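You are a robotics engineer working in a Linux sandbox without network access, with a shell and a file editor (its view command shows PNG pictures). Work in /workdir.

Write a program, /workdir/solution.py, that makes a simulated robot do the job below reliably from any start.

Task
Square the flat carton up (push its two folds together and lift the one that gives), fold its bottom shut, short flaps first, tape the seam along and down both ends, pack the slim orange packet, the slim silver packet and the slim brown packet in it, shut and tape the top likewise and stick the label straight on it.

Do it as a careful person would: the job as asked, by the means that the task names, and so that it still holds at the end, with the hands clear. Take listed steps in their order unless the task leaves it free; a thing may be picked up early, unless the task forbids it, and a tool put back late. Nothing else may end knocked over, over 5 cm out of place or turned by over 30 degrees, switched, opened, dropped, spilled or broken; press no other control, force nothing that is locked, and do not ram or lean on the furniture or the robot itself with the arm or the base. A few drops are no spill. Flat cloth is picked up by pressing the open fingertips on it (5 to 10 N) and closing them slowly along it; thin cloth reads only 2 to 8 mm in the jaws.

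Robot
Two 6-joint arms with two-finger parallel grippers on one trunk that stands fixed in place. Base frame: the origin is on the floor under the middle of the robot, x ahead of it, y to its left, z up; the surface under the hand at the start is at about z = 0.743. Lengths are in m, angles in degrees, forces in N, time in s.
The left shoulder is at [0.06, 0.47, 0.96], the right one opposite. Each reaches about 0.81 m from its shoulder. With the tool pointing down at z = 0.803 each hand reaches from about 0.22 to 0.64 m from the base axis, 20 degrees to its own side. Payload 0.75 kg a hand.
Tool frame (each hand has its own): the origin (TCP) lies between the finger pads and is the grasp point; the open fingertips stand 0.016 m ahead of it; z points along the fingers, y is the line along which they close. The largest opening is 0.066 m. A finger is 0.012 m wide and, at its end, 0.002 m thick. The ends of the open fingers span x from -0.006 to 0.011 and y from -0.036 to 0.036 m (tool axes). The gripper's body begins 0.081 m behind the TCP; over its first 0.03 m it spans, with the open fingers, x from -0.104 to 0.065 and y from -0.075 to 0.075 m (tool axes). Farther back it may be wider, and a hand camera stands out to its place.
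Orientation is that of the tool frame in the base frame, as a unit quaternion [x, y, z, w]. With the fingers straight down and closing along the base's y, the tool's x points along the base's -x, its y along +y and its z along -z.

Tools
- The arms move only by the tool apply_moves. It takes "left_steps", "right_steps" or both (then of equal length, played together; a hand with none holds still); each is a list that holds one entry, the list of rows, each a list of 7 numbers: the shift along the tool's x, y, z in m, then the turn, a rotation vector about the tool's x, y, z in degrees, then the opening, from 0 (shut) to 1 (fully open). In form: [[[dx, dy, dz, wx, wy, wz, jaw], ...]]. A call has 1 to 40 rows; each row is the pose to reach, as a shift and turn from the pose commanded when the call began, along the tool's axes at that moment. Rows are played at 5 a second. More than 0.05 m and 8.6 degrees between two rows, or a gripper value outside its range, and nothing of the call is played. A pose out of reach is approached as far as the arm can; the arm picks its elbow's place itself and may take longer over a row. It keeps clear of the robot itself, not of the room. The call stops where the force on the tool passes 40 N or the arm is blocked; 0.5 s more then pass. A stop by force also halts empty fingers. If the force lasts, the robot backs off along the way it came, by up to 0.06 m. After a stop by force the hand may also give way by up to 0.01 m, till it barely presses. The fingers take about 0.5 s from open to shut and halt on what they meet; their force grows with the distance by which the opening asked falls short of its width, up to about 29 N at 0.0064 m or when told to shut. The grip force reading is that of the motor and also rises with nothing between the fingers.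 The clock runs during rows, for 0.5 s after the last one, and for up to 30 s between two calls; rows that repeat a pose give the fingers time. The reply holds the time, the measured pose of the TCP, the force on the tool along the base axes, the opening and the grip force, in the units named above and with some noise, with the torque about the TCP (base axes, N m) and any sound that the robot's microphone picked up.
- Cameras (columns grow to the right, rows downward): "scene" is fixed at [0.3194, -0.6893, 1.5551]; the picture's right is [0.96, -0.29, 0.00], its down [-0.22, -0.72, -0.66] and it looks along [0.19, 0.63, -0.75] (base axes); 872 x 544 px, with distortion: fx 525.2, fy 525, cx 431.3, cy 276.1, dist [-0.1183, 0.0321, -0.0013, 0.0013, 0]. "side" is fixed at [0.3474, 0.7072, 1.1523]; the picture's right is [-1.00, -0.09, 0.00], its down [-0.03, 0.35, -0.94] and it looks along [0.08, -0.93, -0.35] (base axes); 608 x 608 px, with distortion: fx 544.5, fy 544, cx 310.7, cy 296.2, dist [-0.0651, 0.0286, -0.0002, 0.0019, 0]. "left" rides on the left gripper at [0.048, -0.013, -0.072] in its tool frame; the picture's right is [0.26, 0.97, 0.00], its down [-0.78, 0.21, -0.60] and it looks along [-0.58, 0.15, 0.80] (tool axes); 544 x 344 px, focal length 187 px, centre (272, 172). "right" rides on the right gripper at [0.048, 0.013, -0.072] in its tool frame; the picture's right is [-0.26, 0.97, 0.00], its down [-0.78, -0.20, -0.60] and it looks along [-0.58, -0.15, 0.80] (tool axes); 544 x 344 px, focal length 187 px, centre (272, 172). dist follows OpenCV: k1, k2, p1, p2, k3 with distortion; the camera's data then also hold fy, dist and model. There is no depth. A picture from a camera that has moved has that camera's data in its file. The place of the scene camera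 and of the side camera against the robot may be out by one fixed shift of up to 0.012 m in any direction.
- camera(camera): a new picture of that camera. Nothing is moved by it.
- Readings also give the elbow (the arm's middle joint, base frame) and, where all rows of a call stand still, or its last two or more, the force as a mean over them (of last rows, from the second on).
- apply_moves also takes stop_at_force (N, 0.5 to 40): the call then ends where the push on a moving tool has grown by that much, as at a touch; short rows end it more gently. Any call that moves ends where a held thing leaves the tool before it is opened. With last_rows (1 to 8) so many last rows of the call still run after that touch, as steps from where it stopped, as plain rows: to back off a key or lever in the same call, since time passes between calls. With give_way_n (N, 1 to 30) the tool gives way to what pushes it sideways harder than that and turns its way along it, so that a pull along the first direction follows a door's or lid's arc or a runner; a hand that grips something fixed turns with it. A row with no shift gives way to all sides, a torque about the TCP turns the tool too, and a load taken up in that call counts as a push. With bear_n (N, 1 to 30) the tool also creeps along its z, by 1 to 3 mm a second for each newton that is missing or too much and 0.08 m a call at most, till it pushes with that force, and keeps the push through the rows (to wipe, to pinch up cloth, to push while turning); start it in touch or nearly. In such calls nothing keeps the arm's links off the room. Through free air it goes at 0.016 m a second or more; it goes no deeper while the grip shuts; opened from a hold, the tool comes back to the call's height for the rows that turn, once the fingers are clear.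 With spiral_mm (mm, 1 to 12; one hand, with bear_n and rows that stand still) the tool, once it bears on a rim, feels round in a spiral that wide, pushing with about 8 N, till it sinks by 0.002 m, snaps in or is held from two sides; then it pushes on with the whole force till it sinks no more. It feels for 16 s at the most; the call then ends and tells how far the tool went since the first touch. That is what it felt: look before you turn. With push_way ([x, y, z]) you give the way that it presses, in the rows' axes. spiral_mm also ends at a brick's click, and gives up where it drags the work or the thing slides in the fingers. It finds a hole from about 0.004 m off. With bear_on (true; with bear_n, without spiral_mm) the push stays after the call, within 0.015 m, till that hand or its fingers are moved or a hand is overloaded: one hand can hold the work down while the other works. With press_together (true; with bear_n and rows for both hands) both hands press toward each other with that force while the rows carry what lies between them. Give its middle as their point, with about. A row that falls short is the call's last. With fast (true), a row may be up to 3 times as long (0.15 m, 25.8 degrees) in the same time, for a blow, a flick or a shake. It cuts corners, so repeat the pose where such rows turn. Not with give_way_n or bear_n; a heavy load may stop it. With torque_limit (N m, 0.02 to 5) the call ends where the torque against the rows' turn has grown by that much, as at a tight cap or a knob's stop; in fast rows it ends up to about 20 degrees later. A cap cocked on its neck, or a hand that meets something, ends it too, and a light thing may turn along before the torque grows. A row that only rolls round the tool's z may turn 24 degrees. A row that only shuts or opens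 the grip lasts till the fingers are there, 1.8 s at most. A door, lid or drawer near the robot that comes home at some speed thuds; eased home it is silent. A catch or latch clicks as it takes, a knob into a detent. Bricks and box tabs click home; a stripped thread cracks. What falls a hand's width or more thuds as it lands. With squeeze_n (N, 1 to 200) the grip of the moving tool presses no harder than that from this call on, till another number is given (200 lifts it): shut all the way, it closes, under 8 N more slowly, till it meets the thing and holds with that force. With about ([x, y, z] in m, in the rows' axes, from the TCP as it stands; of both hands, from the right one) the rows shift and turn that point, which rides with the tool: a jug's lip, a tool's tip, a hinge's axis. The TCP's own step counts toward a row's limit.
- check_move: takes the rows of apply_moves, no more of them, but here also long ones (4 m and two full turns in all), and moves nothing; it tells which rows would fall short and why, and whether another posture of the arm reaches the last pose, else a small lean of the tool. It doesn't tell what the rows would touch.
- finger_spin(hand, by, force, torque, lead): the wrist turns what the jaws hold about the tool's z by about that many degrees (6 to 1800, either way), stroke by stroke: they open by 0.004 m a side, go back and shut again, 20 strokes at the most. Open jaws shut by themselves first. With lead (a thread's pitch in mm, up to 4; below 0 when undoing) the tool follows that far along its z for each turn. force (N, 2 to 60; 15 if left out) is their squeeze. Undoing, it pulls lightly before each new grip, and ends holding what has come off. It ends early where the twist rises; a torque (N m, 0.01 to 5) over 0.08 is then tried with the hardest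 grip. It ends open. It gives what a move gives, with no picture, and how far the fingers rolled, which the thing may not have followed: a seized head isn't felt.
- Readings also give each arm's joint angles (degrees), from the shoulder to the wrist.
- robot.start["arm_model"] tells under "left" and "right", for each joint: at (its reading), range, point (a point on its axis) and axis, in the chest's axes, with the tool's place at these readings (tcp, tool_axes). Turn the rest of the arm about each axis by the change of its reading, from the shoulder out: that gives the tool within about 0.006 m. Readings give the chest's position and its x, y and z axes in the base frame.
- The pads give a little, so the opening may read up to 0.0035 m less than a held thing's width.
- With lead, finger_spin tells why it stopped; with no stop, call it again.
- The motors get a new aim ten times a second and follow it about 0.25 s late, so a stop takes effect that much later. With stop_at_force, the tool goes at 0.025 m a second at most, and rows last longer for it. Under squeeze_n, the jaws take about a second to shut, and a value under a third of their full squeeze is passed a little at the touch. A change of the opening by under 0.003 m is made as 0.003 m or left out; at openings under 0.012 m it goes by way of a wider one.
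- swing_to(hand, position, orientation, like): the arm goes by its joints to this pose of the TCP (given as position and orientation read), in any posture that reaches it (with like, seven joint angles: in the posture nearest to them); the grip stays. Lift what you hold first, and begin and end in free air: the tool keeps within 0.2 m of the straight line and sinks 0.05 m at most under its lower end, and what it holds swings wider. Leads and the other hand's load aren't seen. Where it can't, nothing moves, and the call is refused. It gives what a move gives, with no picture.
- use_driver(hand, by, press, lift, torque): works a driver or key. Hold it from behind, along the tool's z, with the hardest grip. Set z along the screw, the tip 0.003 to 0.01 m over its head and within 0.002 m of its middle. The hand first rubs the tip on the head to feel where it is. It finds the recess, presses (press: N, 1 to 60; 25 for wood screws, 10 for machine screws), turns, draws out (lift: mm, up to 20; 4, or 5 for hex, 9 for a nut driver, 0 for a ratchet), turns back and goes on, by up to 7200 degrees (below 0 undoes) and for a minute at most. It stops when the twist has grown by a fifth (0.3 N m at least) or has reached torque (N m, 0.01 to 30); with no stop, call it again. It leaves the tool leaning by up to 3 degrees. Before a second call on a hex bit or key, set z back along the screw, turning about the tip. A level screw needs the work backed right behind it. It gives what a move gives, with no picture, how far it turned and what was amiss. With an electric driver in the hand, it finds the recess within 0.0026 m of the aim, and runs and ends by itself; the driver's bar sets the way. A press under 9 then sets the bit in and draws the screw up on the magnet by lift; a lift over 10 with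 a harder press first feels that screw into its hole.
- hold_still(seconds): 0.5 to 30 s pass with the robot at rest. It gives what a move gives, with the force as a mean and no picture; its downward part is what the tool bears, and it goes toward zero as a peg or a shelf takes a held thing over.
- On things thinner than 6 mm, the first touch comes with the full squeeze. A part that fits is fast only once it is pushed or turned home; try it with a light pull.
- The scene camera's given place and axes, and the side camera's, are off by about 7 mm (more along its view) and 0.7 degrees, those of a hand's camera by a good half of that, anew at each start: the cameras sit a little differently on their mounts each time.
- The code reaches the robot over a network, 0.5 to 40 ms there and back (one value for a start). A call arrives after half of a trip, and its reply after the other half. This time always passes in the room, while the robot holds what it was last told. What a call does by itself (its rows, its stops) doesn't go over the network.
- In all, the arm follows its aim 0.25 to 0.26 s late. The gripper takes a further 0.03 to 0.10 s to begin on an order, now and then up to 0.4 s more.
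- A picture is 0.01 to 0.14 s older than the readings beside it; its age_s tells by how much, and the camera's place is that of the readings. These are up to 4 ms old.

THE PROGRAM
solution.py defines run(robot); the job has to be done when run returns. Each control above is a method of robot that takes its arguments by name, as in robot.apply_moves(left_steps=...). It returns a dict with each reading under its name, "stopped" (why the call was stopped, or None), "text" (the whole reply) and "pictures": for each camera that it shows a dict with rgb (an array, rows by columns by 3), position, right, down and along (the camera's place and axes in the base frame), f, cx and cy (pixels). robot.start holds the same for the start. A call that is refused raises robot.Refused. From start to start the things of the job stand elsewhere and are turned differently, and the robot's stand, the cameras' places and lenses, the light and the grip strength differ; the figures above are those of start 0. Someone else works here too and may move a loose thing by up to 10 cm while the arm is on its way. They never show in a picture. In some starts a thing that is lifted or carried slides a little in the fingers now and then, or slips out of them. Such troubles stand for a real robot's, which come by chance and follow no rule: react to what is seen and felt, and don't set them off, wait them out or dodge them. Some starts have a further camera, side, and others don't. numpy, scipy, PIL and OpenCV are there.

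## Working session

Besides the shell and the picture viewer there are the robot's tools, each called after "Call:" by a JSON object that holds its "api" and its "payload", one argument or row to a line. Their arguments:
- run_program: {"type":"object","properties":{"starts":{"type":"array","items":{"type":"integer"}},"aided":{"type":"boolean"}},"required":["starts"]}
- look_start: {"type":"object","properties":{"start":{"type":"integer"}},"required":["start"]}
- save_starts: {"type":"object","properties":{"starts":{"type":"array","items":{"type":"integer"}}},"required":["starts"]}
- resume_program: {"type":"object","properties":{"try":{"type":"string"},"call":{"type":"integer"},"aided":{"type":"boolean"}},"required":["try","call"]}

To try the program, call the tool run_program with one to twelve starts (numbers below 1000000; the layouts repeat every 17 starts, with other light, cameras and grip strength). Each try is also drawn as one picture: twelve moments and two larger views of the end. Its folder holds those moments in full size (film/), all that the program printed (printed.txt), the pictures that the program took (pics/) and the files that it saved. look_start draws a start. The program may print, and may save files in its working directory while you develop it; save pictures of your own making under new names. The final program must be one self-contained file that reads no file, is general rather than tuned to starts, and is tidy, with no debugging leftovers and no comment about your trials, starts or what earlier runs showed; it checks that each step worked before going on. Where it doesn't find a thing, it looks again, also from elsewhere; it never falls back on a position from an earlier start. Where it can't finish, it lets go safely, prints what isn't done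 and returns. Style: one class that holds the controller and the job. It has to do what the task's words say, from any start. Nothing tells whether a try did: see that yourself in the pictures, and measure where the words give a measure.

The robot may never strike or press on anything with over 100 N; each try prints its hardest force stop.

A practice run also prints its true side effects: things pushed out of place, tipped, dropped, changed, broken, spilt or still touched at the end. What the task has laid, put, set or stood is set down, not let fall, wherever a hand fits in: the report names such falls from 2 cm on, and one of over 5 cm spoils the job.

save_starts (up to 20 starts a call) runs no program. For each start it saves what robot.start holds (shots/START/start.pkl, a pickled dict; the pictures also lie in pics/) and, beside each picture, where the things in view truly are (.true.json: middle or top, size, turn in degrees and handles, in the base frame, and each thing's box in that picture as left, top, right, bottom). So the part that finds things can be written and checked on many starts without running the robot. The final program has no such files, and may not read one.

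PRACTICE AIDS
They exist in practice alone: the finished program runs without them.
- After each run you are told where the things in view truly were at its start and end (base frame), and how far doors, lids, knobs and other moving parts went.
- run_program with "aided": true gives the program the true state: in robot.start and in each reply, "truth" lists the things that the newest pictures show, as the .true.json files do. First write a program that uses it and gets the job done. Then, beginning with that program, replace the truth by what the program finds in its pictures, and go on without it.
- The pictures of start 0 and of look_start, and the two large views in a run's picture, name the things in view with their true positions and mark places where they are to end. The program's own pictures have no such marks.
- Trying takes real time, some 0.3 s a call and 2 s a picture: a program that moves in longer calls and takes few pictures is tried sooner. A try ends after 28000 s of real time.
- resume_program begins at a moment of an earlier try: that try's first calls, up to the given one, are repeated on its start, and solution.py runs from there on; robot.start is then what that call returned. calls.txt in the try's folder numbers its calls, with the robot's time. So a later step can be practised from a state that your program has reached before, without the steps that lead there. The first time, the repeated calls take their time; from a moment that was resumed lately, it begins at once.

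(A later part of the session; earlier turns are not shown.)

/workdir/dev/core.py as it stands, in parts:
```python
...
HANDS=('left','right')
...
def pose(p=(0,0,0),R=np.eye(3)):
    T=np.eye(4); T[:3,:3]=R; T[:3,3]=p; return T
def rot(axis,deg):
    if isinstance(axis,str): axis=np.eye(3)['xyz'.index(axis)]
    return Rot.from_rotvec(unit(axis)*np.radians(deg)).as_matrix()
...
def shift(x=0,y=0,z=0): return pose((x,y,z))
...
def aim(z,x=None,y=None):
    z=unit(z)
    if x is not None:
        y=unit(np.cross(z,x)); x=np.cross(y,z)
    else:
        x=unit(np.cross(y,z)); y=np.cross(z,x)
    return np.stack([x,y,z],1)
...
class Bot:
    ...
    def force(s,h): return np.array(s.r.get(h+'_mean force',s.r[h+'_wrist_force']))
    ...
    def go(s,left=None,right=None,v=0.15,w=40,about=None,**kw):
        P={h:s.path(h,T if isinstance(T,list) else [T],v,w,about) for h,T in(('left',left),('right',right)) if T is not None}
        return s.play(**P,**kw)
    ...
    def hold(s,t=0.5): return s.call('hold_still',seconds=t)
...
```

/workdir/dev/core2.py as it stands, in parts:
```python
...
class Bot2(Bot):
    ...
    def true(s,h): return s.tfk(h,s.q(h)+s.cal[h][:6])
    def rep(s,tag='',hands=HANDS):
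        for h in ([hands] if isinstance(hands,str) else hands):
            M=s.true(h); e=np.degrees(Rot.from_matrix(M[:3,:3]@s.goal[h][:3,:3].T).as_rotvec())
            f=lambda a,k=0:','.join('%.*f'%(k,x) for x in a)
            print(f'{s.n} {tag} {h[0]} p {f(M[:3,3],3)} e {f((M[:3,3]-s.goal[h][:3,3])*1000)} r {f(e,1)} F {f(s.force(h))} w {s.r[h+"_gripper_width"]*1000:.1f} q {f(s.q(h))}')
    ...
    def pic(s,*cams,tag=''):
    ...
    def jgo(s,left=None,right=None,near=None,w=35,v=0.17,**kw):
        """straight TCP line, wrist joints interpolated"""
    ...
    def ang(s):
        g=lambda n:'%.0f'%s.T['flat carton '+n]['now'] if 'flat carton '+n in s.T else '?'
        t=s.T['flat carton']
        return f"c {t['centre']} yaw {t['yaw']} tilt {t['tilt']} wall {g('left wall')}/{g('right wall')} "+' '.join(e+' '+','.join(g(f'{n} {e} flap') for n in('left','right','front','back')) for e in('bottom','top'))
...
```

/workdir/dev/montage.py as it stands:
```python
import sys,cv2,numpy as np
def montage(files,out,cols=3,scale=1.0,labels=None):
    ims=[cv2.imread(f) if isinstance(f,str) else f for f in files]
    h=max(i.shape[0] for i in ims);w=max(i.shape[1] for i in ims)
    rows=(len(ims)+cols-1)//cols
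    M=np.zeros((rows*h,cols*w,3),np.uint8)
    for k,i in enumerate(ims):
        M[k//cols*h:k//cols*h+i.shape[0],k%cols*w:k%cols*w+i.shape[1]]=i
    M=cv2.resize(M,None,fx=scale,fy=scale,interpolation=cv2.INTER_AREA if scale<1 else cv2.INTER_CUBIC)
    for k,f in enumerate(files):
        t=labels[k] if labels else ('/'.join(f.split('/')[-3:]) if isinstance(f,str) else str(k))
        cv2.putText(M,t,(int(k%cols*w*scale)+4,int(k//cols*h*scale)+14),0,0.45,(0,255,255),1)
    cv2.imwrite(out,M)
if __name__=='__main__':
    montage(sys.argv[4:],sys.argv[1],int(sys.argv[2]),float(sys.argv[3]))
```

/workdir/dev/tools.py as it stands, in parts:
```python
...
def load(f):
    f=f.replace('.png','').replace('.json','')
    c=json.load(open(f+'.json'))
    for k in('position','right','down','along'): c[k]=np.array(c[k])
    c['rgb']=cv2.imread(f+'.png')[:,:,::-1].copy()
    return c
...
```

```bash
cd /workdir/runs; for r in 023 026 029 030 032 033; do echo "=== $r"; cat ${r}_start10/exp_used.py; done; cat ../dev/dry.py; cat ../dev/last.sh; cat ../dev/fit_servo.py | head -30
```

```text
=== 023
from core2 import *
S=lambda a:np.sin(np.radians(a)); K=lambda a:np.cos(np.radians(a))
def run(robot):
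    b=Bot2(robot,state=('021_start10',104)); T=b.T
    B=pose([0.426,-0.08,0.932],rot('z',-89))
    b.push={h:np.zeros(3) for h in HANDS}
    pin=lambda a,z=0:B@turn('z',a)@pose([0.03,-0.0865,0.075+z],aim([-S(20),0,-K(20)],x=[1,0,0]))
    b.go(left=shift(0,0.02,0.08)@b.goal['left'],right=shift(0,-0.02,0.1)@b.goal['right'])
    b.go(left=shift(0,0.15,0.0)@b.goal['left'])
    b.jgo(right=pin(0,0.06),jaw=0.8); b.go(right=pin(0)); b.grip('right',0,squeeze_n=12); b.rep('','right')
    b.go(right=[pin(a,0.002) for a in range(0,66,5)]); b.rep('','right'); print(b.ang())
    b.grip('right',0.8); b.go(right=pin(65,0.06)); print(b.ang()); b.save()
    t=T['flat carton']; B=pose([*t['centre'][:2],0.932],rot('z',t['yaw']))@shift(0,0.0865)
    if robot.__class__.__name__=='Fake': B=pose([0.433,-0.0875,0.932],rot('z',-26))
    b.m['B']=B
    def tip(h,p,roll,lean,y=0):
        sg=1 if h=='left' else -1
        return B@pose(p,rot('x',-sg*roll)@aim([S(lean),0,-K(lean)],x=[-1,0,0]))@shift(-0.003,-y,-0.016)
    def long(a,r=0.045,off=0.003):
        return {h:tip(h,[-0.04,sg*(0.087-r*S(a)+off*K(a)),r*K(a)+off*S(a)],np.interp(a,[0,90],ro),le) for h,sg,ro,le in(('left',1,[40,15],35),('right',-1,[50,45],0))}
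    def fold(a0,a1,**k):
        P=[long(a,**k) for a in np.linspace(a0,a1,4)]
        b.go(**{h:[p[h] for p in P] for h in HANDS},v=0.08); print(a1,b.force('left'),b.force('right'),b.ang())
    b.jgo(**long(0,r=0.12,off=0.05),jaw=0,squeeze_n=200); b.go(**long(0,off=0.02)); b.rep()
    for a in(0,30,60): fold(a,a+30)
    fold(90,100); b.pic('scene'); fold(100,15); b.hold(1); print(b.ang())
    fold(15,60); fold(60,98); b.hold(28); print(b.ang()); fold(98,30); b.hold(1); print(b.ang()); b.pic('scene'); b.save()
    fold(30,60); fold(60,98)
    b.go(left=tip('left',[-0.04,0.04,-0.003],12,35,0.03),jaw=0.9,v=0.02); b.rep(); print(b.ang())
    b.push['left']=-Z*6
    b.go(left=tip('left',[-0.04,0.04,0.003],0,35,0.03),w=15); b.rep(); print(b.ang())
    b.go(right=shift(0,-0.1,0.05)@b.goal['right']); print(b.ang()); b.pic('scene','side','left'); b.save()
=== 026
from core2 import *
S=lambda a:np.sin(np.radians(a)); K=lambda a:np.cos(np.radians(a))
def run(robot):
    b=Bot2(robot,state=('023_start10',112)); T=b.T
    def box():
        t=T['flat carton']; b.m['B']=pose([*t['centre'][:2],0.932],rot('z',t['yaw']))@shift(0,0.0865); return b.m['B']
    B=box()
    def tip(h,p,roll,lean,y=0):
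        sg=1 if h=='left' else -1
        return B@pose(p,rot('x',-sg*roll)@aim([S(lean),0,-K(lean)],x=[-1,0,0]))@shift(-0.003,-y,-0.016)
    def long(h,a,r=0.068,off=0.003):
        sg,ro,le=(1,[40,15],35) if h=='left' else (-1,[50,45],0)
        return tip(h,[-0.04,sg*(0.087-r*S(a)+off*K(a)),r*K(a)+off*S(a)],np.interp(a,[0,90],ro),le)
    def fold(a0,a1,f=4):
        b.push={h:B[:3,:3]@np.array([0,-sg*K(a1),-S(a1)])*f for h,sg in(('left',1),('right',-1))}
        b.go(**{h:[long(h,a,np.interp(a,[45,90],[.068,.055])) for a in np.linspace(a0,a1,4)] for h in HANDS},v=0.08); print(a1,b.force('left'),b.force('right'),b.ang())
    b.jgo(**{h:long(h,0,r=0.12,off=0.05) for h in HANDS},jaw=0,squeeze_n=200); b.go(**{h:long(h,0,off=0.02) for h in HANDS}); b.rep()
    for a in(0,15,30,45,60,75): fold(a,a+15)
    b.rep(); b.pic('scene'); b.save()
    if min(T['flat carton %s bottom flap'%k]['now'] for k in('front','back'))<70 and robot.__class__.__name__!='Fake': return
    B=box()
    b.go(left=tip('left',[-0.04,0.04,0.003],12,35,0.0),v=0.04); b.rep(); print(b.ang())
    b.go(left=tip('left',[-0.04,0.035,0.003],12,35,0.033),jaw=1,v=0.06); b.rep(); print(b.ang())
    b.push['left']=-Z*10
    b.go(left=tip('left',[-0.04,0.035,0.003],0,35,0.033),w=15); b.rep(); print(b.ang())
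    b.push['right']=Z*0
    b.go(right=shift(0,-0.1,0.05)@b.goal['right']); print(b.ang()); b.pic('scene','side','left'); box(); b.save()
    G=pose([0.498,-0.405,0.745],rot('z',2))
    hold=pose([-0.058,-0.018,0.023],aim([S(8),0,-K(8)],x=[-1,0,0]))
    b.jgo(right=shift(z=0.15)@G@hold,jaw=0.7); b.jgo(right=G@hold,v=0.1); b.rep('','right'); b.grip('right',0)
    b.jgo(right=shift(z=0.25)@G@hold,v=0.1); b.rep('','right')
    hold=hold@turn('y',-32); b.m['hold']=hold; B=box()
    def gun(x,z,pitch): return B@pose([x,0,z],aim([0,-1,0],x=[K(pitch),0,-S(pitch)]))@shift(-0.1415,0.0505,-0.029)@hold
    b.push['right']=Z*1
    b.jgo(right=shift(0,-0.1,0)@gun(0.17,0.03,85)); b.go(right=gun(0.16,-0.045,85)); b.rep('','right')
    b.pic('scene','side','left'); print(T.get('red tape gun'),at(b.true('right')@inv(hold),[0,0,0.029])); print(b.ang()); b.save()
=== 029
from core2 import *
import core
S=lambda a:np.sin(np.radians(a)); K=lambda a:np.cos(np.radians(a))
R=[0.1415,-0.0505,0.029]
def run(robot):
    b=Bot2(robot,10); T=b.T; dry=robot.__class__.__name__=='Fake'
    G=pose([0.498,-0.405,0.745],rot('z',2))
    b.go(left=shift(0,0.15,0)@b.goal['left'])
    for X,sx,sagged,yaw in((-.058,1,60,-38),(-.04,1,55,-38),(-.1,1,85,-38),(-.04,-1,36,40)):
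        grasp=pose([X,-0.018,0.023],rot('z',14 if sx>0 else 0)@aim([S(15),0,-K(15)],x=[sx,0,0])) if 0 else pose([X,-0.018,0.023],aim([S(15),0,-K(15)],x=[sx,0,0]))
        if sx>0 and X==-.058:
            g0=pose([-.058,-0.018,0.023],aim([0,0,-1],x=[-1,0,0])); G1=G@turn('z',25)
            b.jgo(right=shift(z=0.15)@G@g0,jaw=0.7); b.jgo(right=G@g0,v=0.1); b.grip('right',0); b.jgo(right=G1@g0); b.grip('right',.7); b.jgo(right=shift(z=0.15)@G1@g0); G=G1
        near=[5,20,110,0,40,150 if sx>0 else 0]
        b.jgo(right=shift(z=0.15)@G@grasp,jaw=0.7,near=near); b.pic('right')
        if not dry: G=gun_truth(T['red tape gun'],G)
        b.jgo(right=G@grasp,v=0.1); b.rep('','right'); b.grip('right',0)
        up=pose([.42,-.38,1.07],G[:3,:3]@aim([0,0,-1],x=[sx,0,0]))
        b.jgo(right=up,v=0.1); b.hold(1); b.pic('side','right')
        hold=pose([X,-0.018,0.023],aim([S(sagged),0,-K(sagged)],x=[sx,0,sx]))
        def measure():
            h=hold if dry else inv(gun_truth(T['red tape gun'],b.true('right')@inv(hold)))@b.true('right'); print('hold',(h[:3,3]*1000).round(),np.degrees(np.arctan2(h[0,2],-h[2,2])).round(1),b.r['right_gripper_width']); return h
        hold=measure(); B=pose([.55,-.25,.745+.024],rot('z',yaw))
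        def gun(x,z,pitch): return B@pose([x,0,z],aim([0,-1,0],x=[K(pitch),0,-S(pitch)]))@shift(-0.1415,0.0505,-0.029)@hold
        b.jgo(right=gun(-.05,.06,60),near=[20,0,100,40,40,0]); b.jgo(right=gun(0,.04,35),near=[20,0,100,0,80,0]); b.rep('','right'); hold=measure()
        for z in(0.01,-.005,-.015,-.025,-.04,-.055,-.07,0.02):
            b.go(right=gun(0,z,35),v=.05); H=b.true('right')
            if dry: continue
            g=gun_truth(T['red tape gun'],H@inv(hold))
            print(z,(at(inv(B)@g,R)*1000).round(),'rot',Rot.from_matrix((hold@inv(H)@g)[:3,:3]).as_rotvec(degrees=True).round(),'F',b.force('right').round(),'M',(B[:3,:3].T@b.r['right_ft_torque']).round(2),b.r['right_gripper_width'])
        b.pic('side'); hold=measure()
        b.jgo(right=gun(-.05,.06,60),near=[20,0,100,0,80,0]); b.jgo(right=up,near=near); hold=measure()
        b.jgo(right=G@grasp,v=0.08); b.grip('right',.7); b.jgo(right=shift(z=0.15)@G@grasp); print(T.get('red tape gun'))
=== 030
from core2 import *
S=lambda a:np.sin(np.radians(a)); K=lambda a:np.cos(np.radians(a))
R=[0.1415,-0.0505,0.029]
def run(robot):
    b=Bot2(robot,state=('026_start10',128)); T=b.T; B=b.m['B']; dry=robot.__class__.__name__=='Fake'
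    G=pose([0.498,-0.405,0.745],rot('z',2))
    grasp=G@pose([-.058,-0.018,0.023],rot('z',-4)@aim([S(10),0,-K(10)],x=[1,0,0])); near=[5,20,110,0,40,-150]
    b.jgo(right=shift(z=0.15)@grasp,jaw=0.7,near=near); b.jgo(right=grasp,v=0.1); b.rep('','right'); b.grip('right',0)
    up=pose([.42,-.42,1.07],aim([0,0,-1],x=grasp[:3,0])); b.jgo(right=up,v=0.1); b.m.update(up=up,grasp=grasp)
    hold=pose([-.058,-0.018,0.023],aim([S(52),0,-K(52)],x=[1,0,1]))
    def measure():
        h=hold if dry else inv(gun_truth(T['red tape gun'],b.true('right')@inv(hold)))@b.true('right'); print('hold',(h[:3,3]*1000).round(),np.degrees(np.arctan2(h[0,2],-h[2,2])).round(1)); b.m['hold']=h; return h
    b.pic('right'); hold=measure()
    def gun(x,z,pitch): return B@pose([x,0,z],aim([0,-1,0],x=[K(pitch),0,-S(pitch)]))@shift(-0.1415,0.0505,-0.029)@hold
    def tip(p,roll,lean,y=0): return B@pose(p,rot('x',-roll)@aim([S(lean),0,-K(lean)],x=[-1,0,0]))@shift(-0.003,-y,-0.016)
    def rep(t=''):
        H=b.true('right'); G=H@inv(hold) if dry else gun_truth(T['red tape gun'],H@inv(hold))
        print(b.n,t,'fk',(at(inv(B)@H@inv(hold),R)*1000).round(),'true',(at(inv(B)@G,R)*1000).round(),'rot',Rot.from_matrix((hold@inv(H)@G)[:3,:3]).as_rotvec(degrees=True).round(),'F',(B[:3,:3].T@b.force('right')).round(),'M',(B[:3,:3].T@b.r['right_ft_torque']).round(2)[1],T['flat carton']['centre'][:2],b.q('right').round()[3:])
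    def go(x,z,f,pitch=80):
        b.push['right']=Z*3+B[:3,:3]@np.array(f,float); b.go(right=[gun(x,z,pitch)]*3,v=0.08,about=at(inv(hold),R)); rep((round(x,3),round(z,3),pitch))
    b.push['right']=Z*3
    b.jgo(right=shift(0,-0.1,0)@gun(0.17,0.0,80)); b.go(right=gun(0.16,-0.045,80)); hold=measure(); b.pic('side','left','right'); b.save()
    go(.135,-.045,[0,0,0]); go(.11,-.045,[-6,0,0]); go(.125,-.01,[-3,0,1]); go(.13,.016,[0,0,1]); go(.11,.016,[0,0,0]); go(.1,.014,[0,0,-4]); go(.05,.014,[0,0,-4]); b.pic('side','left')
    b.push['left']=Z*0
    b.go(left=[tip([-.04,.035,.02],0,35,.033)]*4); print(b.ang())
    b.go(left=tip([-.04,.065,.02],40,35),jaw=0); b.push['left']=-Z*10; b.go(left=[tip([-.04,.065,.002],40,35)]*4); print(b.ang()); b.save()
    for x,p in((0,70),(-.06,60),(-.11,50)): go(x,0.014,[0,0,-4],p)
    b.pic('side'); go(-.13,.016,[0,0,0],45); go(-.142,0,[0,0,0],40); go(-.142,-.045,[0,0,0],35); b.pic('scene')
    go(-.135,-.045,[3,0,0],35);go(-.12,-.045,[6,0,0],35); b.pic('side','scene'); b.save()
    for p in(50,60,70): go(-.135,-.045,[3,0,0],p)
    b.pic('side'); go(-.17,-.045,[0,0,0],70); go(-.2,0,[0,0,0],70); b.pic('side','scene'); print(b.ang()); b.save()
=== 032
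from core2 import *
S=lambda a:np.sin(np.radians(a)); K=lambda a:np.cos(np.radians(a))
R=[0.1415,-0.0505,0.029]
def run(robot):
    b=Bot2(robot,state=('030_start10',150)); T=b.T; B=b.m['B']; dry=robot.__class__.__name__=='Fake'
    hold=b.m['hold']
    def measure():
        h=hold if dry else inv(gun_truth(T['red tape gun'],b.true('right')@inv(hold)))@b.true('right'); print('hold',(h[:3,3]*1000).round(),np.degrees(np.arctan2(h[0,2],-h[2,2])).round(1)); b.m['hold']=h; return h
    def gun(x,z,pitch): return B@pose([x,0,z],aim([0,-1,0],x=[K(pitch),0,-S(pitch)]))@shift(-0.1415,0.0505,-0.029)@hold
    def tip(p,roll,lean,y=0): return B@pose(p,rot('x',-roll)@aim([S(lean),0,-K(lean)],x=[-1,0,0]))@shift(-0.003,-y,-0.016)
    def rep(t=''):
        H=b.true('right'); G=H@inv(hold) if dry else gun_truth(T['red tape gun'],H@inv(hold))
        print(b.n,t,'fk',(at(inv(B)@H@inv(hold),R)*1000).round(),'true',(at(inv(B)@G,R)*1000).round(),'rot',Rot.from_matrix((hold@inv(H)@G)[:3,:3]).as_rotvec(degrees=True).round(),'F',(B[:3,:3].T@b.force('right')).round(),'M',(B[:3,:3].T@b.r['right_ft_torque']).round(2)[1],T['flat carton']['centre'][:2],b.q('right').round()[3:])
    def go(x,z,f,pitch=80):
        b.push['right']=Z*3+B[:3,:3]@np.array(f,float); b.go(right=[gun(x,z,pitch)]*3,v=0.08,about=at(inv(hold),R)); rep((round(x,3),round(z,3),pitch))
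    go(-.10,0.014,[0,0,-4],50); go(-.125,0.014,[0,0,-4],45); go(-.13,0.016,[0,0,0],30); b.save()
    go(-.142,0.01,[0,0,0],15); go(-.14,0.0,[0,0,0],12)
    go(-.13,0,[4,0,0],12);go(-.125,0,[7,0,0],12); go(-.125,-.01,[7,0,0],12); go(-.125,-.02,[7,0,0],12); go(-.125,-.035,[7,0,0],12); b.save()
    for x in(-.23,): go(x,-.02,[0,0,0],50)
    b.jgo(right=shift(0,-.16,.05)@b.goal['right']); b.pic('scene'); print(b.ang())
    b.jgo(right=shift(z=.05)@b.m['up'],near=[5,20,110,0,40,-150]); b.jgo(right=b.m['grasp'],v=.08); b.push['right']=Z*0; b.grip('right',.7,3); b.jgo(right=shift(z=0.15)@b.m['grasp']); print(T['red tape gun'])
    b.push['left']=Z*0; b.go(left=[tip([-.04,.065,.02],40,35)]*4+[tip([-.04,.15,.05],40,35)]); b.pic('scene'); print(b.ang()); b.save()
=== 033
from core2 import *
S=lambda a:np.sin(np.radians(a)); K=lambda a:np.cos(np.radians(a))
R=[0.1415,-0.0505,0.029]
def run(robot):
    b=Bot2(robot,state=('032_start10',160)); T=b.T; B=b.m['B']; dry=robot.__class__.__name__=='Fake'
    hold=b.m['hold']
    def measure():
        h=hold if dry else inv(gun_truth(T['red tape gun'],b.true('right')@inv(hold)))@b.true('right'); print('hold',(h[:3,3]*1000).round(),np.degrees(np.arctan2(h[0,2],-h[2,2])).round(1)); b.m['hold']=h; return h
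    def gun(x,z,pitch): return B@pose([x,0,z],aim([0,-1,0],x=[K(pitch),0,-S(pitch)]))@shift(-0.1415,0.0505,-0.029)@hold
    def tip(p,roll,lean,y=0): return B@pose(p,rot('x',-roll)@aim([S(lean),0,-K(lean)],x=[-1,0,0]))@shift(-0.003,-y,-0.016)
    def rep(t=''):
        H=b.true('right'); G=H@inv(hold) if dry else gun_truth(T['red tape gun'],H@inv(hold))
        print(b.n,t,'fk',(at(inv(B)@H@inv(hold),R)*1000).round(),'true',(at(inv(B)@G,R)*1000).round(),'rot',Rot.from_matrix((hold@inv(H)@G)[:3,:3]).as_rotvec(degrees=True).round(),'F',(B[:3,:3].T@b.force('right')).round(),'M',(B[:3,:3].T@b.r['right_ft_torque']).round(2)[1],T['flat carton']['centre'][:2],b.q('right').round()[3:])
    def go(x,z,f,pitch=80):
        b.push['right']=Z*3+B[:3,:3]@np.array(f,float); b.go(right=[gun(x,z,pitch)]*3,v=0.08,about=at(inv(hold),R)); rep((round(x,3),round(z,3),pitch))
    for p in(22,32,42,52): go(-.118,-.025,[7,0,0],p)
    for x in(-.23,): go(x,-.02,[0,0,0],50)
    b.jgo(right=shift(0,-.16,.05)@b.goal['right']); b.pic('scene'); print(b.ang())
    b.jgo(right=shift(z=.05)@b.m['up'],near=[5,20,110,0,40,-150]); b.jgo(right=b.m['grasp'],v=.08); b.push['right']=Z*0; b.grip('right',.7,3); b.jgo(right=shift(z=0.15)@b.m['grasp']); print(T['red tape gun'])
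    b.push['left']=Z*0; b.go(left=[tip([-.04,.065,.02],40,35)]*4+[tip([-.04,.15,.05],40,35)]); b.pic('scene'); print(b.ang()); b.save()

    t=T['flat carton']; C=pose([*t['centre'][:2],0.881],rot('z',t['yaw']))@shift(0,0.0865)
    def hands(C,out,tilt=0):
        return {h:C@pose([0,sg*(0.088+out),0],aim([0,-sg*K(tilt),-S(tilt)],x=[0,0,1]))@shift(-0.003,0,-0.016) for h,sg in(('left',1),('right',-1))}
    b.jgo(**hands(shift(z=.08)@C,0.07,25),jaw=1); b.rep()
    b.go(**hands(C,0.02,20)); b.go(**hands(C,0,20),v=0.05); b.rep(); print(b.ang())
    b.push={'left':-C[:3,1]*6,'right':C[:3,1]*6}; b.play(**{h:[x]*3 for h,x in b.goal.items()}); b.pic('scene')
    C1=shift(z=0.07)@C; b.go(**hands(C1,0),v=0.1); print(b.ang())
    for a in(-90,-180):
        C2=pose([.44,-.09,C1[2,3]],rot('z',-20)@rot('y',a)); b.go(**hands(C2,0),v=0.1,w=30); b.rep(); print(b.ang())
    C2[2,3]=0.745+0.053
    b.go(**hands(C2,0,-30),v=0.06); b.rep(); print(b.ang()); b.pic('scene')
    b.push={h:np.zeros(3) for h in HANDS}; b.play(**{h:[x]*3 for h,x in b.goal.items()})
    b.go(**hands(C2,0.04,-30),v=0.08); b.jgo(**hands(shift(z=.15)@C2,.07,-40)); b.pic('scene'); print(b.ang()); b.save()
"""kinematic dry run of dev/exp.py: dry.py START [state.pkl]"""
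import sys,os,json,glob; sys.path.insert(0,'/workdir/dev')
from core import *
class Fake:
    class Refused(Exception): pass
    dry=True
    def __init__(s,start,state=None):
        s.start=pickle.load(open(f'/workdir/shots/{start%17}/start.pkl','rb')); T={}
        for f in glob.glob(f'/workdir/shots/{start%17}/pics/*.true.json'):
            for t in json.load(open(f))['things']: T[t['name']]=t
        s.q={h:np.delete(s.start[h+'_joint angles'],2) for h in HANDS}; s.cmd={h:fk(h,s.q[h]) for h in HANDS}; s.jaw={h:1 for h in HANDS}; s.t=0
        if state:
            d=pickle.load(open(state,'rb')); T=d['T']; s.cmd=dict(d['cmd']); s.q={h:ik(h,s.cmd[h],d['qg'][h]) for h in HANDS}
        s.T=list(T.values()); s.pics=s.start['pictures']; s.start.update(s.reply()); s.start['pictures']=s.pics
    def reply(s):
        r=dict(stopped=None,text='time_s',time_s=round(s.t,1),truth=s.T,pictures={})
        for h in HANDS:
            r[h+'_position']=s.cmd[h][:3,3].tolist(); r[h+'_orientation']=Rot.from_matrix(s.cmd[h][:3,:3]).as_quat().tolist(); r[h+'_joint angles']=np.insert(s.q[h],2,0).tolist()
            r[h+'_wrist_force']=[0,0,0]; r[h+'_ft_torque']=[0,0,0]; r[h+'_gripper_width']=s.jaw[h]*0.066; r[h+'_gripper_force']=0
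        return r
    def apply_moves(s,**kw):
        for h in HANDS:
            if h+'_steps' not in kw: continue
            A=P=s.cmd[h]; rows=kw[h+'_steps'][0]; assert len(rows)<=40
            for r in rows:
                T=A@pose(r[:3],Rot.from_rotvec(r[3:6],degrees=True).as_matrix()); d,a=gap(P,T); P=T
                if (d>0.05 or a>8.6) and not kw.get('fast'): raise s.Refused(f'row too long {d} {a}')
                q=ik(h,T,s.q[h])
                if q is None: raise s.Refused('cmd out of reach')
                if q[4]*s.q[h][4]<0: raise s.Refused('crosses q5=0')
                s.q[h]=q; s.jaw[h]=r[6]
            s.cmd[h]=P
        s.t+=0.5+0.2*len(rows); return s.reply()
    def swing_to(s,hand,position,orientation,like):
        s.cmd[hand]=pose(position,Rot.from_quat(orientation).as_matrix()); s.q[hand]=ik(hand,s.cmd[hand],np.delete(like,2)); s.t+=2; return s.reply()
    def hold_still(s,seconds): s.t+=seconds; return s.reply()
    def camera(s,camera): return dict(text='taken',stopped=None,pictures={camera:s.pics[camera]},truth=s.T)
if __name__=='__main__':
    src=open('/workdir/dev/exp.py').read()
    m=re.search(r"state=\('(\w+)',(\d+)\)",src)
    start=int(m.group(1).split('start')[1]) if m else int(re.search(r'Bot2\(robot,(\d+)',src).group(1))
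    os.system('rm -rf /tmp/dry; mkdir -p /tmp/dry'); os.chdir('/tmp/dry')
    out=sys.stdout; sys.stdout=open('out.txt','w',buffering=1)
    g={}; exec(compile(src,'/workdir/dev/exp.py','exec'),g); f=Fake(start,m and f'/workdir/runs/{m.group(1)}/state_{m.group(2)}.pkl'); g['run'](f); print('dry ok',round(f.t),file=out)
ls -d /workdir/runs/* | tail -${1:-1} | head -1
import sys,glob; sys.path.insert(0,'/workdir/dev')
from core import *
def frames(h,q):
    q=np.asarray(q)*sgn(h); S=shoulder(h)
    R1=rot('z',q[0]); e=S+R1@rot('y',q[1]+CROOK)[:,2]*UP
    R3=R1@rot('y',q[1]+q[2]); w=e+R3[:,2]*FORE
    R4=R3@rot('z',q[3]); R6=R4@rot('y',q[4])@rot('z',q[5])
    ax=np.array([[0,0,1],R1[:,1],R1[:,1],R3[:,2],R4[:,1],R6[:,2]])*sgn(h)[:,None]
    return np.array([S,S,e,w,w,w]),ax,R6
def grav(h,q):
    P,ax,R=frames(h,q); g=np.array([0,0,-1.])
    arms=[(P[2]-P[1],2),(P[3]-P[2],3),(R[:,2]*0.2,5),(-R[:,0]*0.1,6)]
    return np.array([[ax[j]@np.cross(a,g) if j<n else 0 for a,n in arms] for j in range(6)])
if __name__=='__main__':
  for run in sorted(glob.glob('/workdir/runs/006*')):
    log=pickle.load(open(run+'/log.pkl','rb'))
    for h in HANDS:
        E=[];G=[];S=[];prev=None
        for n,cmd,r in log:
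            q=np.delete(r[h+'_joint angles'],2); qc=ik(h,cmd[h],q)
            if prev is not None and qc is not None and np.abs(q-prev).max()>1 and np.abs(q-prev).max()<15:
                E.append(q-qc);G.append(grav(h,q));S.append(q-prev)
            prev=q
        E,G,S=map(np.array,(E,G,S)); print(run[-7:],h,len(E))
        for j in range(6):
            m=np.abs(S[:,j])>0.3
            A=np.c_[G[m,j],np.sign(S[m,j]),np.ones(m.sum())]
            x=np.linalg.lstsq(A,E[m,j],rcond=1e-6)[0]
            print('  ',j,x.round(2),'rms',(A@x-E[m,j]).std().round(2),'raw',E[m,j].std().round(2))
```

```bash
cd /workdir/runs/033_start10; ls; tail -8 out.txt; python3 -c "
import pickle
d=pickle.load(open('state_188.pkl','rb'))
for k,t in d['T'].items():
    if 'flap' not in k and 'wall' not in k: print(t)
"
```

```text
calls.txt
exp_used.py
film
film.png
log.pkl
out.txt
p167_scene_.json
p167_scene_.png
p173_scene_.json
p173_scene_.png
p179_scene_.json
p179_scene_.png
p184_scene_.json
p184_scene_.png
p188_scene_.json
p188_scene_.png
pics
printed.txt
solution.py
state_173.pkl
state_188.pkl
182  l p 0.477,0.008,0.953 e 1,-0,-1 r -0.8,-0.3,0.3 F 5,4,-2 w 65.6 q 30,56,60,93,80,-114
182  r p 0.408,-0.190,0.955 e 4,-2,1 r 0.4,0.1,-0.3 F 1,-6,-3 w 65.6 q 16,20,131,128,76,-152
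c [0.415, -0.174, 0.96] yaw 160.0 tilt 90 wall 89/89 bottom 91,91,90,90 top -0,0,0,1
183  l p 0.482,0.009,0.811 e 8,4,2 r -0.9,-0.8,0.6 F 2,8,1 w 65.6 q 33,62,55,66,65,-108
183  r p 0.408,-0.185,0.808 e 2,-1,-0 r -0.2,-0.4,0.2 F -5,-8,2 w 65.6 q 20,31,126,122,49,-153
c [0.413, -0.17, 0.797] yaw 160.0 tilt 90 wall 89/89 bottom 90,91,90,90 top 0,-0,0,1
c [0.413, -0.17, 0.797] yaw 160.0 tilt 90 wall 89/89 bottom 90,91,90,90 top 0,-0,0,1
CHECKPOINT 188  t 333.3
{'name': 'flat carton', 'centre': [0.413, -0.17, 0.797], 'size': [0.24, 0.101, 0.004], 'yaw': 160.0, 'tilt': 90, 'foot_top_z': [0.746, 0.848]}
{'name': 'slim orange packet', 'centre': [0.299, 0.311, 0.756], 'size': [0.136, 0.053, 0.023], 'yaw': 91.0, 'tilt': 0, 'foot_top_z': [0.745, 0.768]}
{'name': 'flat carton inside', 'top': [0.446, -0.093, 0.916], 'size': [0.228, 0.158], 'yaw': 160.0}
{'name': 'slim silver packet', 'centre': [0.405, 0.243, 0.756], 'size': [0.136, 0.053, 0.023], 'yaw': -92.0, 'tilt': 0, 'foot_top_z': [0.745, 0.768]}
{'name': 'slim brown packet', 'centre': [0.491, 0.248, 0.756], 'size': [0.136, 0.053, 0.023], 'yaw': -85.0, 'tilt': 0, 'foot_top_z': [0.745, 0.768]}
{'name': 'label', 'centre': [0.588, 0.278, 0.82], 'size': [0.076, 0.114, 0.0], 'yaw': -69.0, 'tilt': 0, 'foot_top_z': [0.819, 0.82]}
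{'name': 'red tape gun', 'centre': [0.5, -0.41, 0.774], 'size': [0.307, 0.125, 0.058], 'yaw': -3.0, 'tilt': 0, 'foot_top_z': [0.745, 0.803], 'handles': [[0.406, -0.423, 0.774]]}
{'name': 'carton leaflet', 'centre': [0.845, -0.149, 0.877], 'size': [0.42, 0.193, 0.265], 'yaw': -81.0, 'tilt': 0, 'foot_top_z': [0.745, 1.01]}
{'name': 'block holder', 'centre': [0.527, -0.694, 0.755], 'size': [0.284, 0.08, 0.02], 'yaw': 5.0, 'tilt': 0, 'foot_top_z': [0.745, 0.765]}
{'name': 'label feeder', 'centre': [0.612, 0.288, 0.782], 'size': [0.12, 0.118, 0.075], 'yaw': -69.0, 'tilt': 0, 'foot_top_z': [0.745, 0.82]}
```

View /workdir/runs/033_start10/p188_scene_.png

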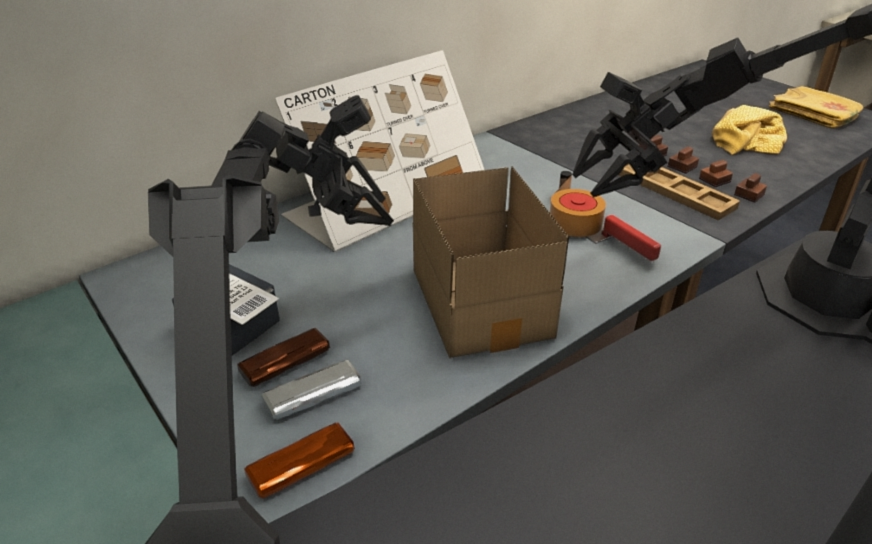

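```bash
cd /workdir/dev; cat lay.py; cat tools.py; cat fit_cam.py | head -40; ls ../v; python3 - <<'E'
import json,glob
for s in range(17):
    T={}
    for f in glob.glob(f'/workdir/shots/{s}/pics/*.true.json'):
        for t in json.load(open(f))['things']: T[t['name']]=t
    c=T['flat carton']; l=T.get('label',{})
    print(s,c['centre'],c['yaw'],'lab',l.get('centre'),l.get('yaw'),[ (T[k]['centre'][:2],T[k]['yaw']) for k in T if 'packet' in k], len(glob.glob(f'/workdir/shots/{s}/pics/*.png')))
E
```

```text
import json,glob
from core import *
W=330; im=np.full((W*3,W*6,3),255,np.uint8)
for s in range(17):
    T={}
    for f in glob.glob(f'/workdir/shots/{s}/pics/*.true.json'):
        for t in json.load(open(f))['things']: T[t['name']]=t
    o=np.array([s%6*W,s//6*W]); px=lambda p:(o+np.array([W/2-p[1]*250,W-10-p[0]*250])).astype(int)
    def rect(c,yaw,a,b,col,x0=None):
        P=[(pose([*c[:2],0],rot('z',yaw))@[x,y,0,1])[:2] for x,y in((-a if x0 is None else x0,-b),(a,-b),(a,b),(-a if x0 is None else x0,b))]
        cv2.polylines(im,[np.array([px(p) for p in P])],True,col,1,cv2.LINE_AA)
    for k,t in T.items():
        if k=='flat carton': rect(t['centre'],t['yaw'],.29,.137,(0,120,200),-.12)
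        elif 'flat carton' not in k and 'size' in t and 'centre' in t and abs(t['centre'][1])<.62 and t['centre'][0]<1.1: rect(t['centre'],t['yaw'],t['size'][0]/2,t['size'][1]/2,(200,0,0) if 'packet' in k else (0,0,0))
    rect((.44,-.09),-25,.123,.088,(0,160,0))
    for y in(.47,-.47): cv2.circle(im,px((.06,y)),4,(0,0,0))
    cv2.putText(im,str(s),o+[5,20],0,.6,(0,0,0)); cv2.rectangle(im,o,o+W,(200,200,200))
cv2.imwrite('/workdir/v/m.png',im)
"""offline helpers: load pictures, project, rectify"""
import json,cv2,numpy as np
def load(f):
    f=f.replace('.png','').replace('.json','')
    c=json.load(open(f+'.json'))
    for k in('position','right','down','along'): c[k]=np.array(c[k])
    c['rgb']=cv2.imread(f+'.png')[:,:,::-1].copy()
    return c
def project(c,P):
    P=np.asarray(P,float); d=P-c['position']
    z=d@c['along']; x=d@c['right']/z; y=d@c['down']/z
    if 'dist' in c:
        k1,k2,p1,p2,k3=c['dist']; r2=x*x+y*y; g=1+k1*r2+k2*r2*r2+k3*r2**3
        x,y=x*g+2*p1*x*y+p2*(r2+2*x*x),y*g+p1*(r2+2*y*y)+2*p2*x*y
    uv=np.stack([c['cx']+c['f']*x,c['cy']+c.get('fy',c['f'])*y],-1)
    uv[z<=0]=-1e4
    return uv
def rectify(c,o,ex,ey,xr,yr,res=0.0005,grid=0.01):
    """picture on the plane o+a*ex+b*ey ; a to the right, b up"""
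    a=np.arange(xr[0],xr[1],res); b=np.arange(yr[1],yr[0],-res)
    A,B=np.meshgrid(a,b)
    P=np.array(o)+A[...,None]*np.array(ex)+B[...,None]*np.array(ey)
    uv=(project(c,P)-0.5).astype(np.float32)
    im=cv2.remap(c['rgb'][:,:,::-1].copy(),uv[...,0],uv[...,1],cv2.INTER_CUBIC)
    if grid:
        ov=im.copy()
        for g in np.arange(np.ceil(xr[0]/grid),xr[1]/grid):
            x=int(round((g*grid-xr[0])/res)); cv2.line(ov,(x,0),(x,im.shape[0]),(0,255,255) if g%5==0 else (255,255,255),1)
        for g in np.arange(np.ceil(yr[0]/grid),yr[1]/grid):
            y=int(round((yr[1]-g*grid)/res)); cv2.line(ov,(0,y),(im.shape[1],y),(0,255,255) if g%5==0 else (255,255,255),1)
        im=cv2.addWeighted(im,0.75,ov,0.25,0)
        for g in np.arange(np.ceil(xr[0]/grid),xr[1]/grid):
            if g%5==0: cv2.putText(im,'%d'%round(g*grid*1000),(int((g*grid-xr[0])/res)+2,12),0,0.4,(0,255,0),1)
        for g in np.arange(np.ceil(yr[0]/grid),yr[1]/grid):
            if g%5==0: cv2.putText(im,'%d'%round(g*grid*1000),(2,int((yr[1]-g*grid)/res)-2),0,0.4,(0,255,0),1)
    return im
import sys,glob; sys.path.insert(0,'/workdir/dev')
from core import *; from tools import *; from montage import montage
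from scipy.optimize import least_squares
from scipy.ndimage import map_coordinates
def flat_truth(T):
    # least squares pose of the flat carton from all parts
    loc={'flat carton':(0,0),'flat carton left wall':(-0.035,0),'flat carton back wall':(0.17,0),'flat carton right wall':(0.205,0)}
    for n,a,b in(('left',-0.035,0.090),('front',0,0.0935),('back',0.17,0.0935),('right',0.205,0.090)):
        loc[f'flat carton {n} bottom flap']=(a,-b); loc[f'flat carton {n} top flap']=(a,b)
    A=np.array([complex(*loc[k]) for k in loc if k in T]); B=np.array([complex(*T[k]['centre'][:2]) for k in loc if k in T])
    r=np.sum((B-B.mean())*np.conj(A-A.mean())); r/=abs(r); t=B.mean()-r*A.mean()
    return pose([t.real,t.imag,(T['flat carton']['foot_top_z'][0]+T['flat carton']['centre'][2]-0.0018+T['flat carton']['foot_top_z'][1]-0.0035)/3],rot('z',np.degrees(np.angle(r))))
def outline():
    zt=lambda a:np.interp(a,[-0.12,0.05],[0.007,0.013])
    H=0.1355
    E=[]
    for sg in(-1,1):
        for a in np.arange(-0.11,0.28,0.008):
            if abs(a-0.05)>0.008: E.append(((a,sg*(H if a>0.05 else H-0.0035),zt(a)),(0,sg,0)))
        for b in np.arange(0.06,0.13,0.006):
            E.append(((-0.1165,sg*b,0.007),(-1,0,0))); E.append(((0.2865,sg*b,0.013),(1,0,0)))
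    return np.array([e[0] for e in E]),np.array([e[1] for e in E],float)
def campose(c): return pose(c['position'],Rot.from_matrix(np.stack([c['right'],c['down'],c['along']],1)).as_matrix())
def withpose(c,C):
    d=dict(c); d['position']=C[:3,3]; d['right'],d['down'],d['along']=C[:3,:3].T; return d
if __name__=='__main__':
    ims=[]
    for f in sorted(glob.glob('/workdir/runs/006_start7/p*.png'))[4::8]:
        c=load(f); F=flat_truth(c['truth']); P,N=outline()
        im=c['rgb'][:,:,::-1].copy()
        for u in project(c,at(F,P)): cv2.circle(im,tuple(int(x) for x in u),1,(255,0,0),-1)
        ims.append(im)
    montage(ims,'/workdir/v/a.png',3,1.0)
a.png
b.png
c.png
m.png
m1.png
0 [0.492, -0.134, 0.744] -95.0 lab [0.655, 0.112, 0.818] -95.0 [([0.389, 0.081], -105.0), ([0.479, 0.113], -95.0), ([0.564, 0.106], -97.0)] 4
1 [0.483, -0.062, 0.735] -71.0 lab [0.613, 0.261, 0.808] -101.0 [([0.343, 0.146], -77.0), ([0.423, 0.22], -80.0), ([0.505, 0.226], -79.0)] 4
2 [0.384, -0.075, 0.736] -68.0 lab [0.63, 0.228, 0.809] -118.0 [([0.34, 0.137], -22.0), ([0.35, 0.3], 84.0), ([0.492, 0.184], 74.0)] 4
3 [0.499, -0.101, 0.746] -105.0 lab [0.641, 0.147, 0.82] -94.0 [([0.356, 0.145], -88.0), ([0.44, 0.206], -87.0), ([0.55, 0.158], -91.0)] 4
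4 [0.454, -0.016, 0.747] -66.0 lab [0.658, 0.256, 0.82] -78.0 [([0.348, 0.196], -87.0), ([0.43, 0.217], -98.0), ([0.553, 0.296], 82.0)] 4
5 [0.457, -0.124, 0.745] -85.0 lab [0.615, 0.118, 0.818] -95.0 [([0.35, 0.216], -79.0), ([0.438, 0.185], -96.0), ([0.529, 0.214], -84.0)] 4
6 [0.418, -0.152, 0.735] -90.0 lab [0.565, 0.128, 0.808] -93.0 [([0.304, 0.125], -91.0), ([0.389, 0.121], -93.0), ([0.474, 0.117], -95.0)] 4
7 [0.422, 0.0, 0.732] -101.0 lab [0.56, 0.212, 0.805] -107.0 [([0.269, 0.298], 94.0), ([0.362, 0.264], 89.0), ([0.45, 0.232], -87.0)] 4
8 [0.487, -0.068, 0.741] -92.0 lab [0.691, 0.172, 0.814] -122.0 [([0.384, 0.264], 113.0), ([0.478, 0.184], -93.0), ([0.554, 0.149], -89.0)] 4
9 [0.421, -0.06, 0.743] -77.0 lab [0.55, 0.215, 0.817] -83.0 [([0.27, 0.178], -89.0), ([0.358, 0.155], -100.0), ([0.444, 0.211], -85.0)] 4
10 [0.413, 0.0, 0.746] -82.0 lab [0.588, 0.278, 0.82] -69.0 [([0.299, 0.311], 91.0), ([0.405, 0.243], -92.0), ([0.491, 0.248], -85.0)] 4
11 [0.347, -0.11, 0.732] -88.0 lab [0.593, 0.176, 0.805] -106.0 [([0.291, 0.182], 66.0), ([0.393, 0.121], -99.0), ([0.48, 0.125], -94.0)] 4
12 [0.34, 0.001, 0.746] -61.0 lab [0.539, 0.266, 0.819] -93.0 [([0.266, 0.249], -81.0), ([0.345, 0.26], -82.0), ([0.44, 0.254], -92.0)] 4
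13 [0.467, -0.079, 0.739] -74.0 lab [0.63, 0.18, 0.812] -56.0 [([0.31, 0.198], -93.0), ([0.403, 0.145], -92.0), ([0.494, 0.213], -88.0)] 4
14 [0.472, 0.228, 0.732] -53.0 lab [0.439, 0.469, 0.806] -48.0 [([0.23, 0.318], -48.0), ([0.311, 0.372], 126.0), ([0.369, 0.422], -49.0)] 4
15 [0.436, -0.034, 0.733] -89.0 lab [0.631, 0.202, 0.806] -108.0 [([0.339, 0.336], 85.0), ([0.407, 0.246], -99.0), ([0.504, 0.266], -106.0)] 4
16 [0.492, -0.123, 0.736] -95.0 lab [0.655, 0.123, 0.81] -95.0 [([0.395, 0.132], -93.0), ([0.48, 0.124], -95.0), ([0.563, 0.218], 84.0)] 4
```

```bash
cd /workdir/dev; python3 montage.py ../v/m.png 3 0.62 ../shots/{0,2,6,11,12,14}/pics/*scene.png; ls ../shots/0/pics
```

```text
000_left.json
000_left.png
000_left.true.json
000_right.json
000_right.png
000_right.true.json
000_scene.json
000_scene.png
000_scene.true.json
000_side.json
000_side.png
000_side.true.json
```

View /workdir/v/m.png

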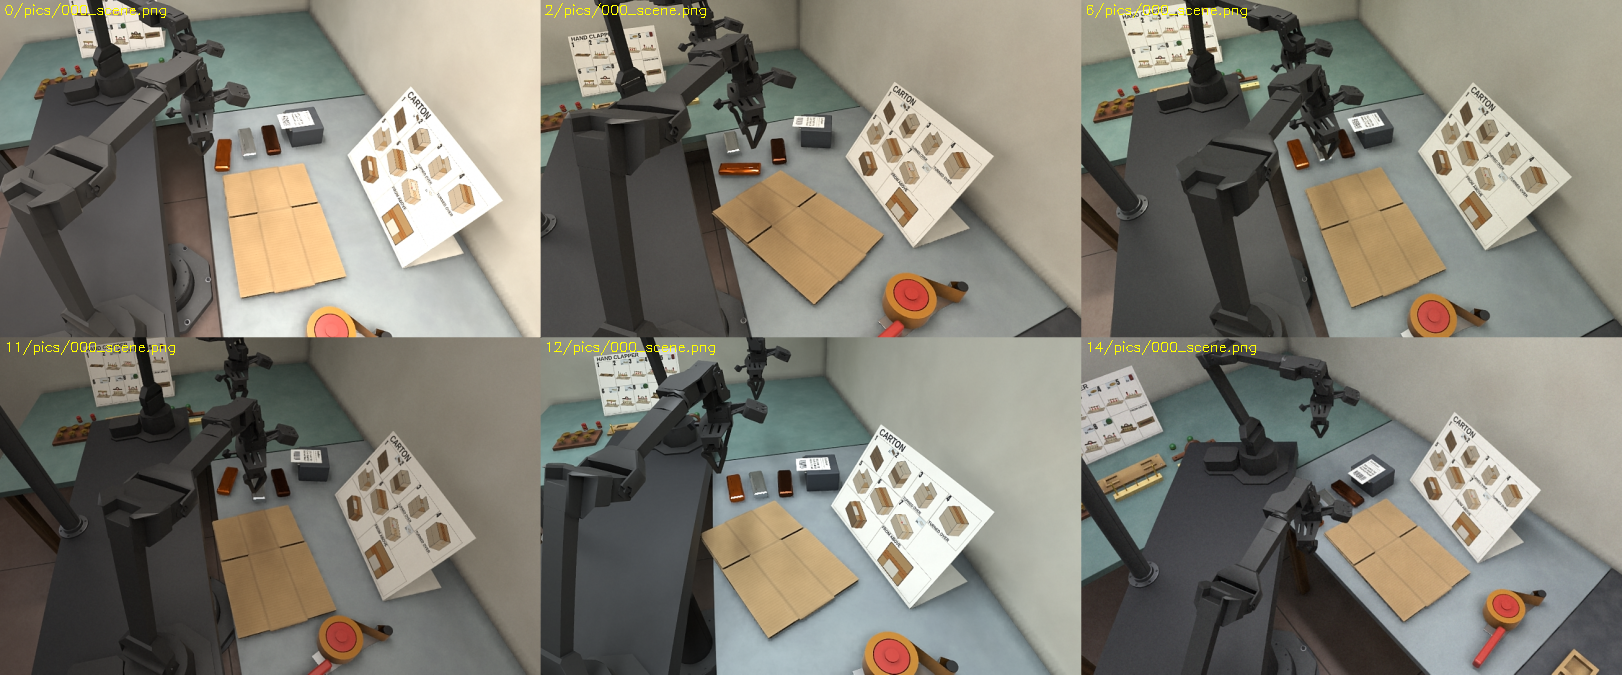

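```bash
cd /workdir/dev; cat > exp.py <<'E'
from core2 import *
S=lambda a:np.sin(np.radians(a)); K=lambda a:np.cos(np.radians(a))
def run(robot):
    b=Bot2(robot,state=('033_start10',188)); T=b.T
    B=pose([0.441,-0.088,0.848],rot('z',-20))
    def short(h,a,r=0.05,off=0.003):
        sg=-1 if h=='left' else 1
        lean=np.interp(a,[0,60,150],[30,25,5]) if h=='left' else -18
        return B@pose([sg*(0.122-r*S(a)+off*K(a)),sg*np.interp(a,[45,100],[0,0.015]),-0.004+r*K(a)+off*S(a)],rot('x',sg*15)@aim([-sg*S(lean),0,-K(lean)],x=[0,-sg,0]))@shift(-0.003,0,-0.016)
    def fold(a0,a1,f=4):
        a0=dict(zip(HANDS,np.broadcast_to(a0,2))); a1=dict(zip(HANDS,np.broadcast_to(a1,2)))
        b.push={h:B[:3,:3]@np.array([-sg*K(a1[h]),0,-S(a1[h])])*f for h,sg in(('left',-1),('right',1))}
        b.go(**{h:[short(h,a,np.interp(a,[0,60,120],[.07,.06,.045])) for a in np.linspace(a0[h],a1[h],5)] for h in HANDS},v=0.08); print(b.r['time_s'],list(a1.values()),b.force('left').round(),b.force('right').round(),b.ang())
    b.jgo(**{h:short(h,0,.13,.04) for h in HANDS},jaw=0,near=[40,30,70,0,70,0]); b.go(**{h:short(h,0,.07,.03) for h in HANDS}); b.rep()
    for a in(0,30,60): fold(a,a+30)
    A=(116,133); fold(90,A); b.pic('scene'); b.rep()
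    for n in(0,.33,.67,1,2,4):
        for k in range(int(np.ceil(n))): b.hold(30*min(1,n))
        print(b.ang()); fold(A,50,0); b.hold(2); print('rest',n,b.ang()); fold(50,A)
    fold(A,30,0)
    for k in range(4): b.hold(30); print('free',b.ang())
E
python3 dry.py
```

```text
dry ok 412
```

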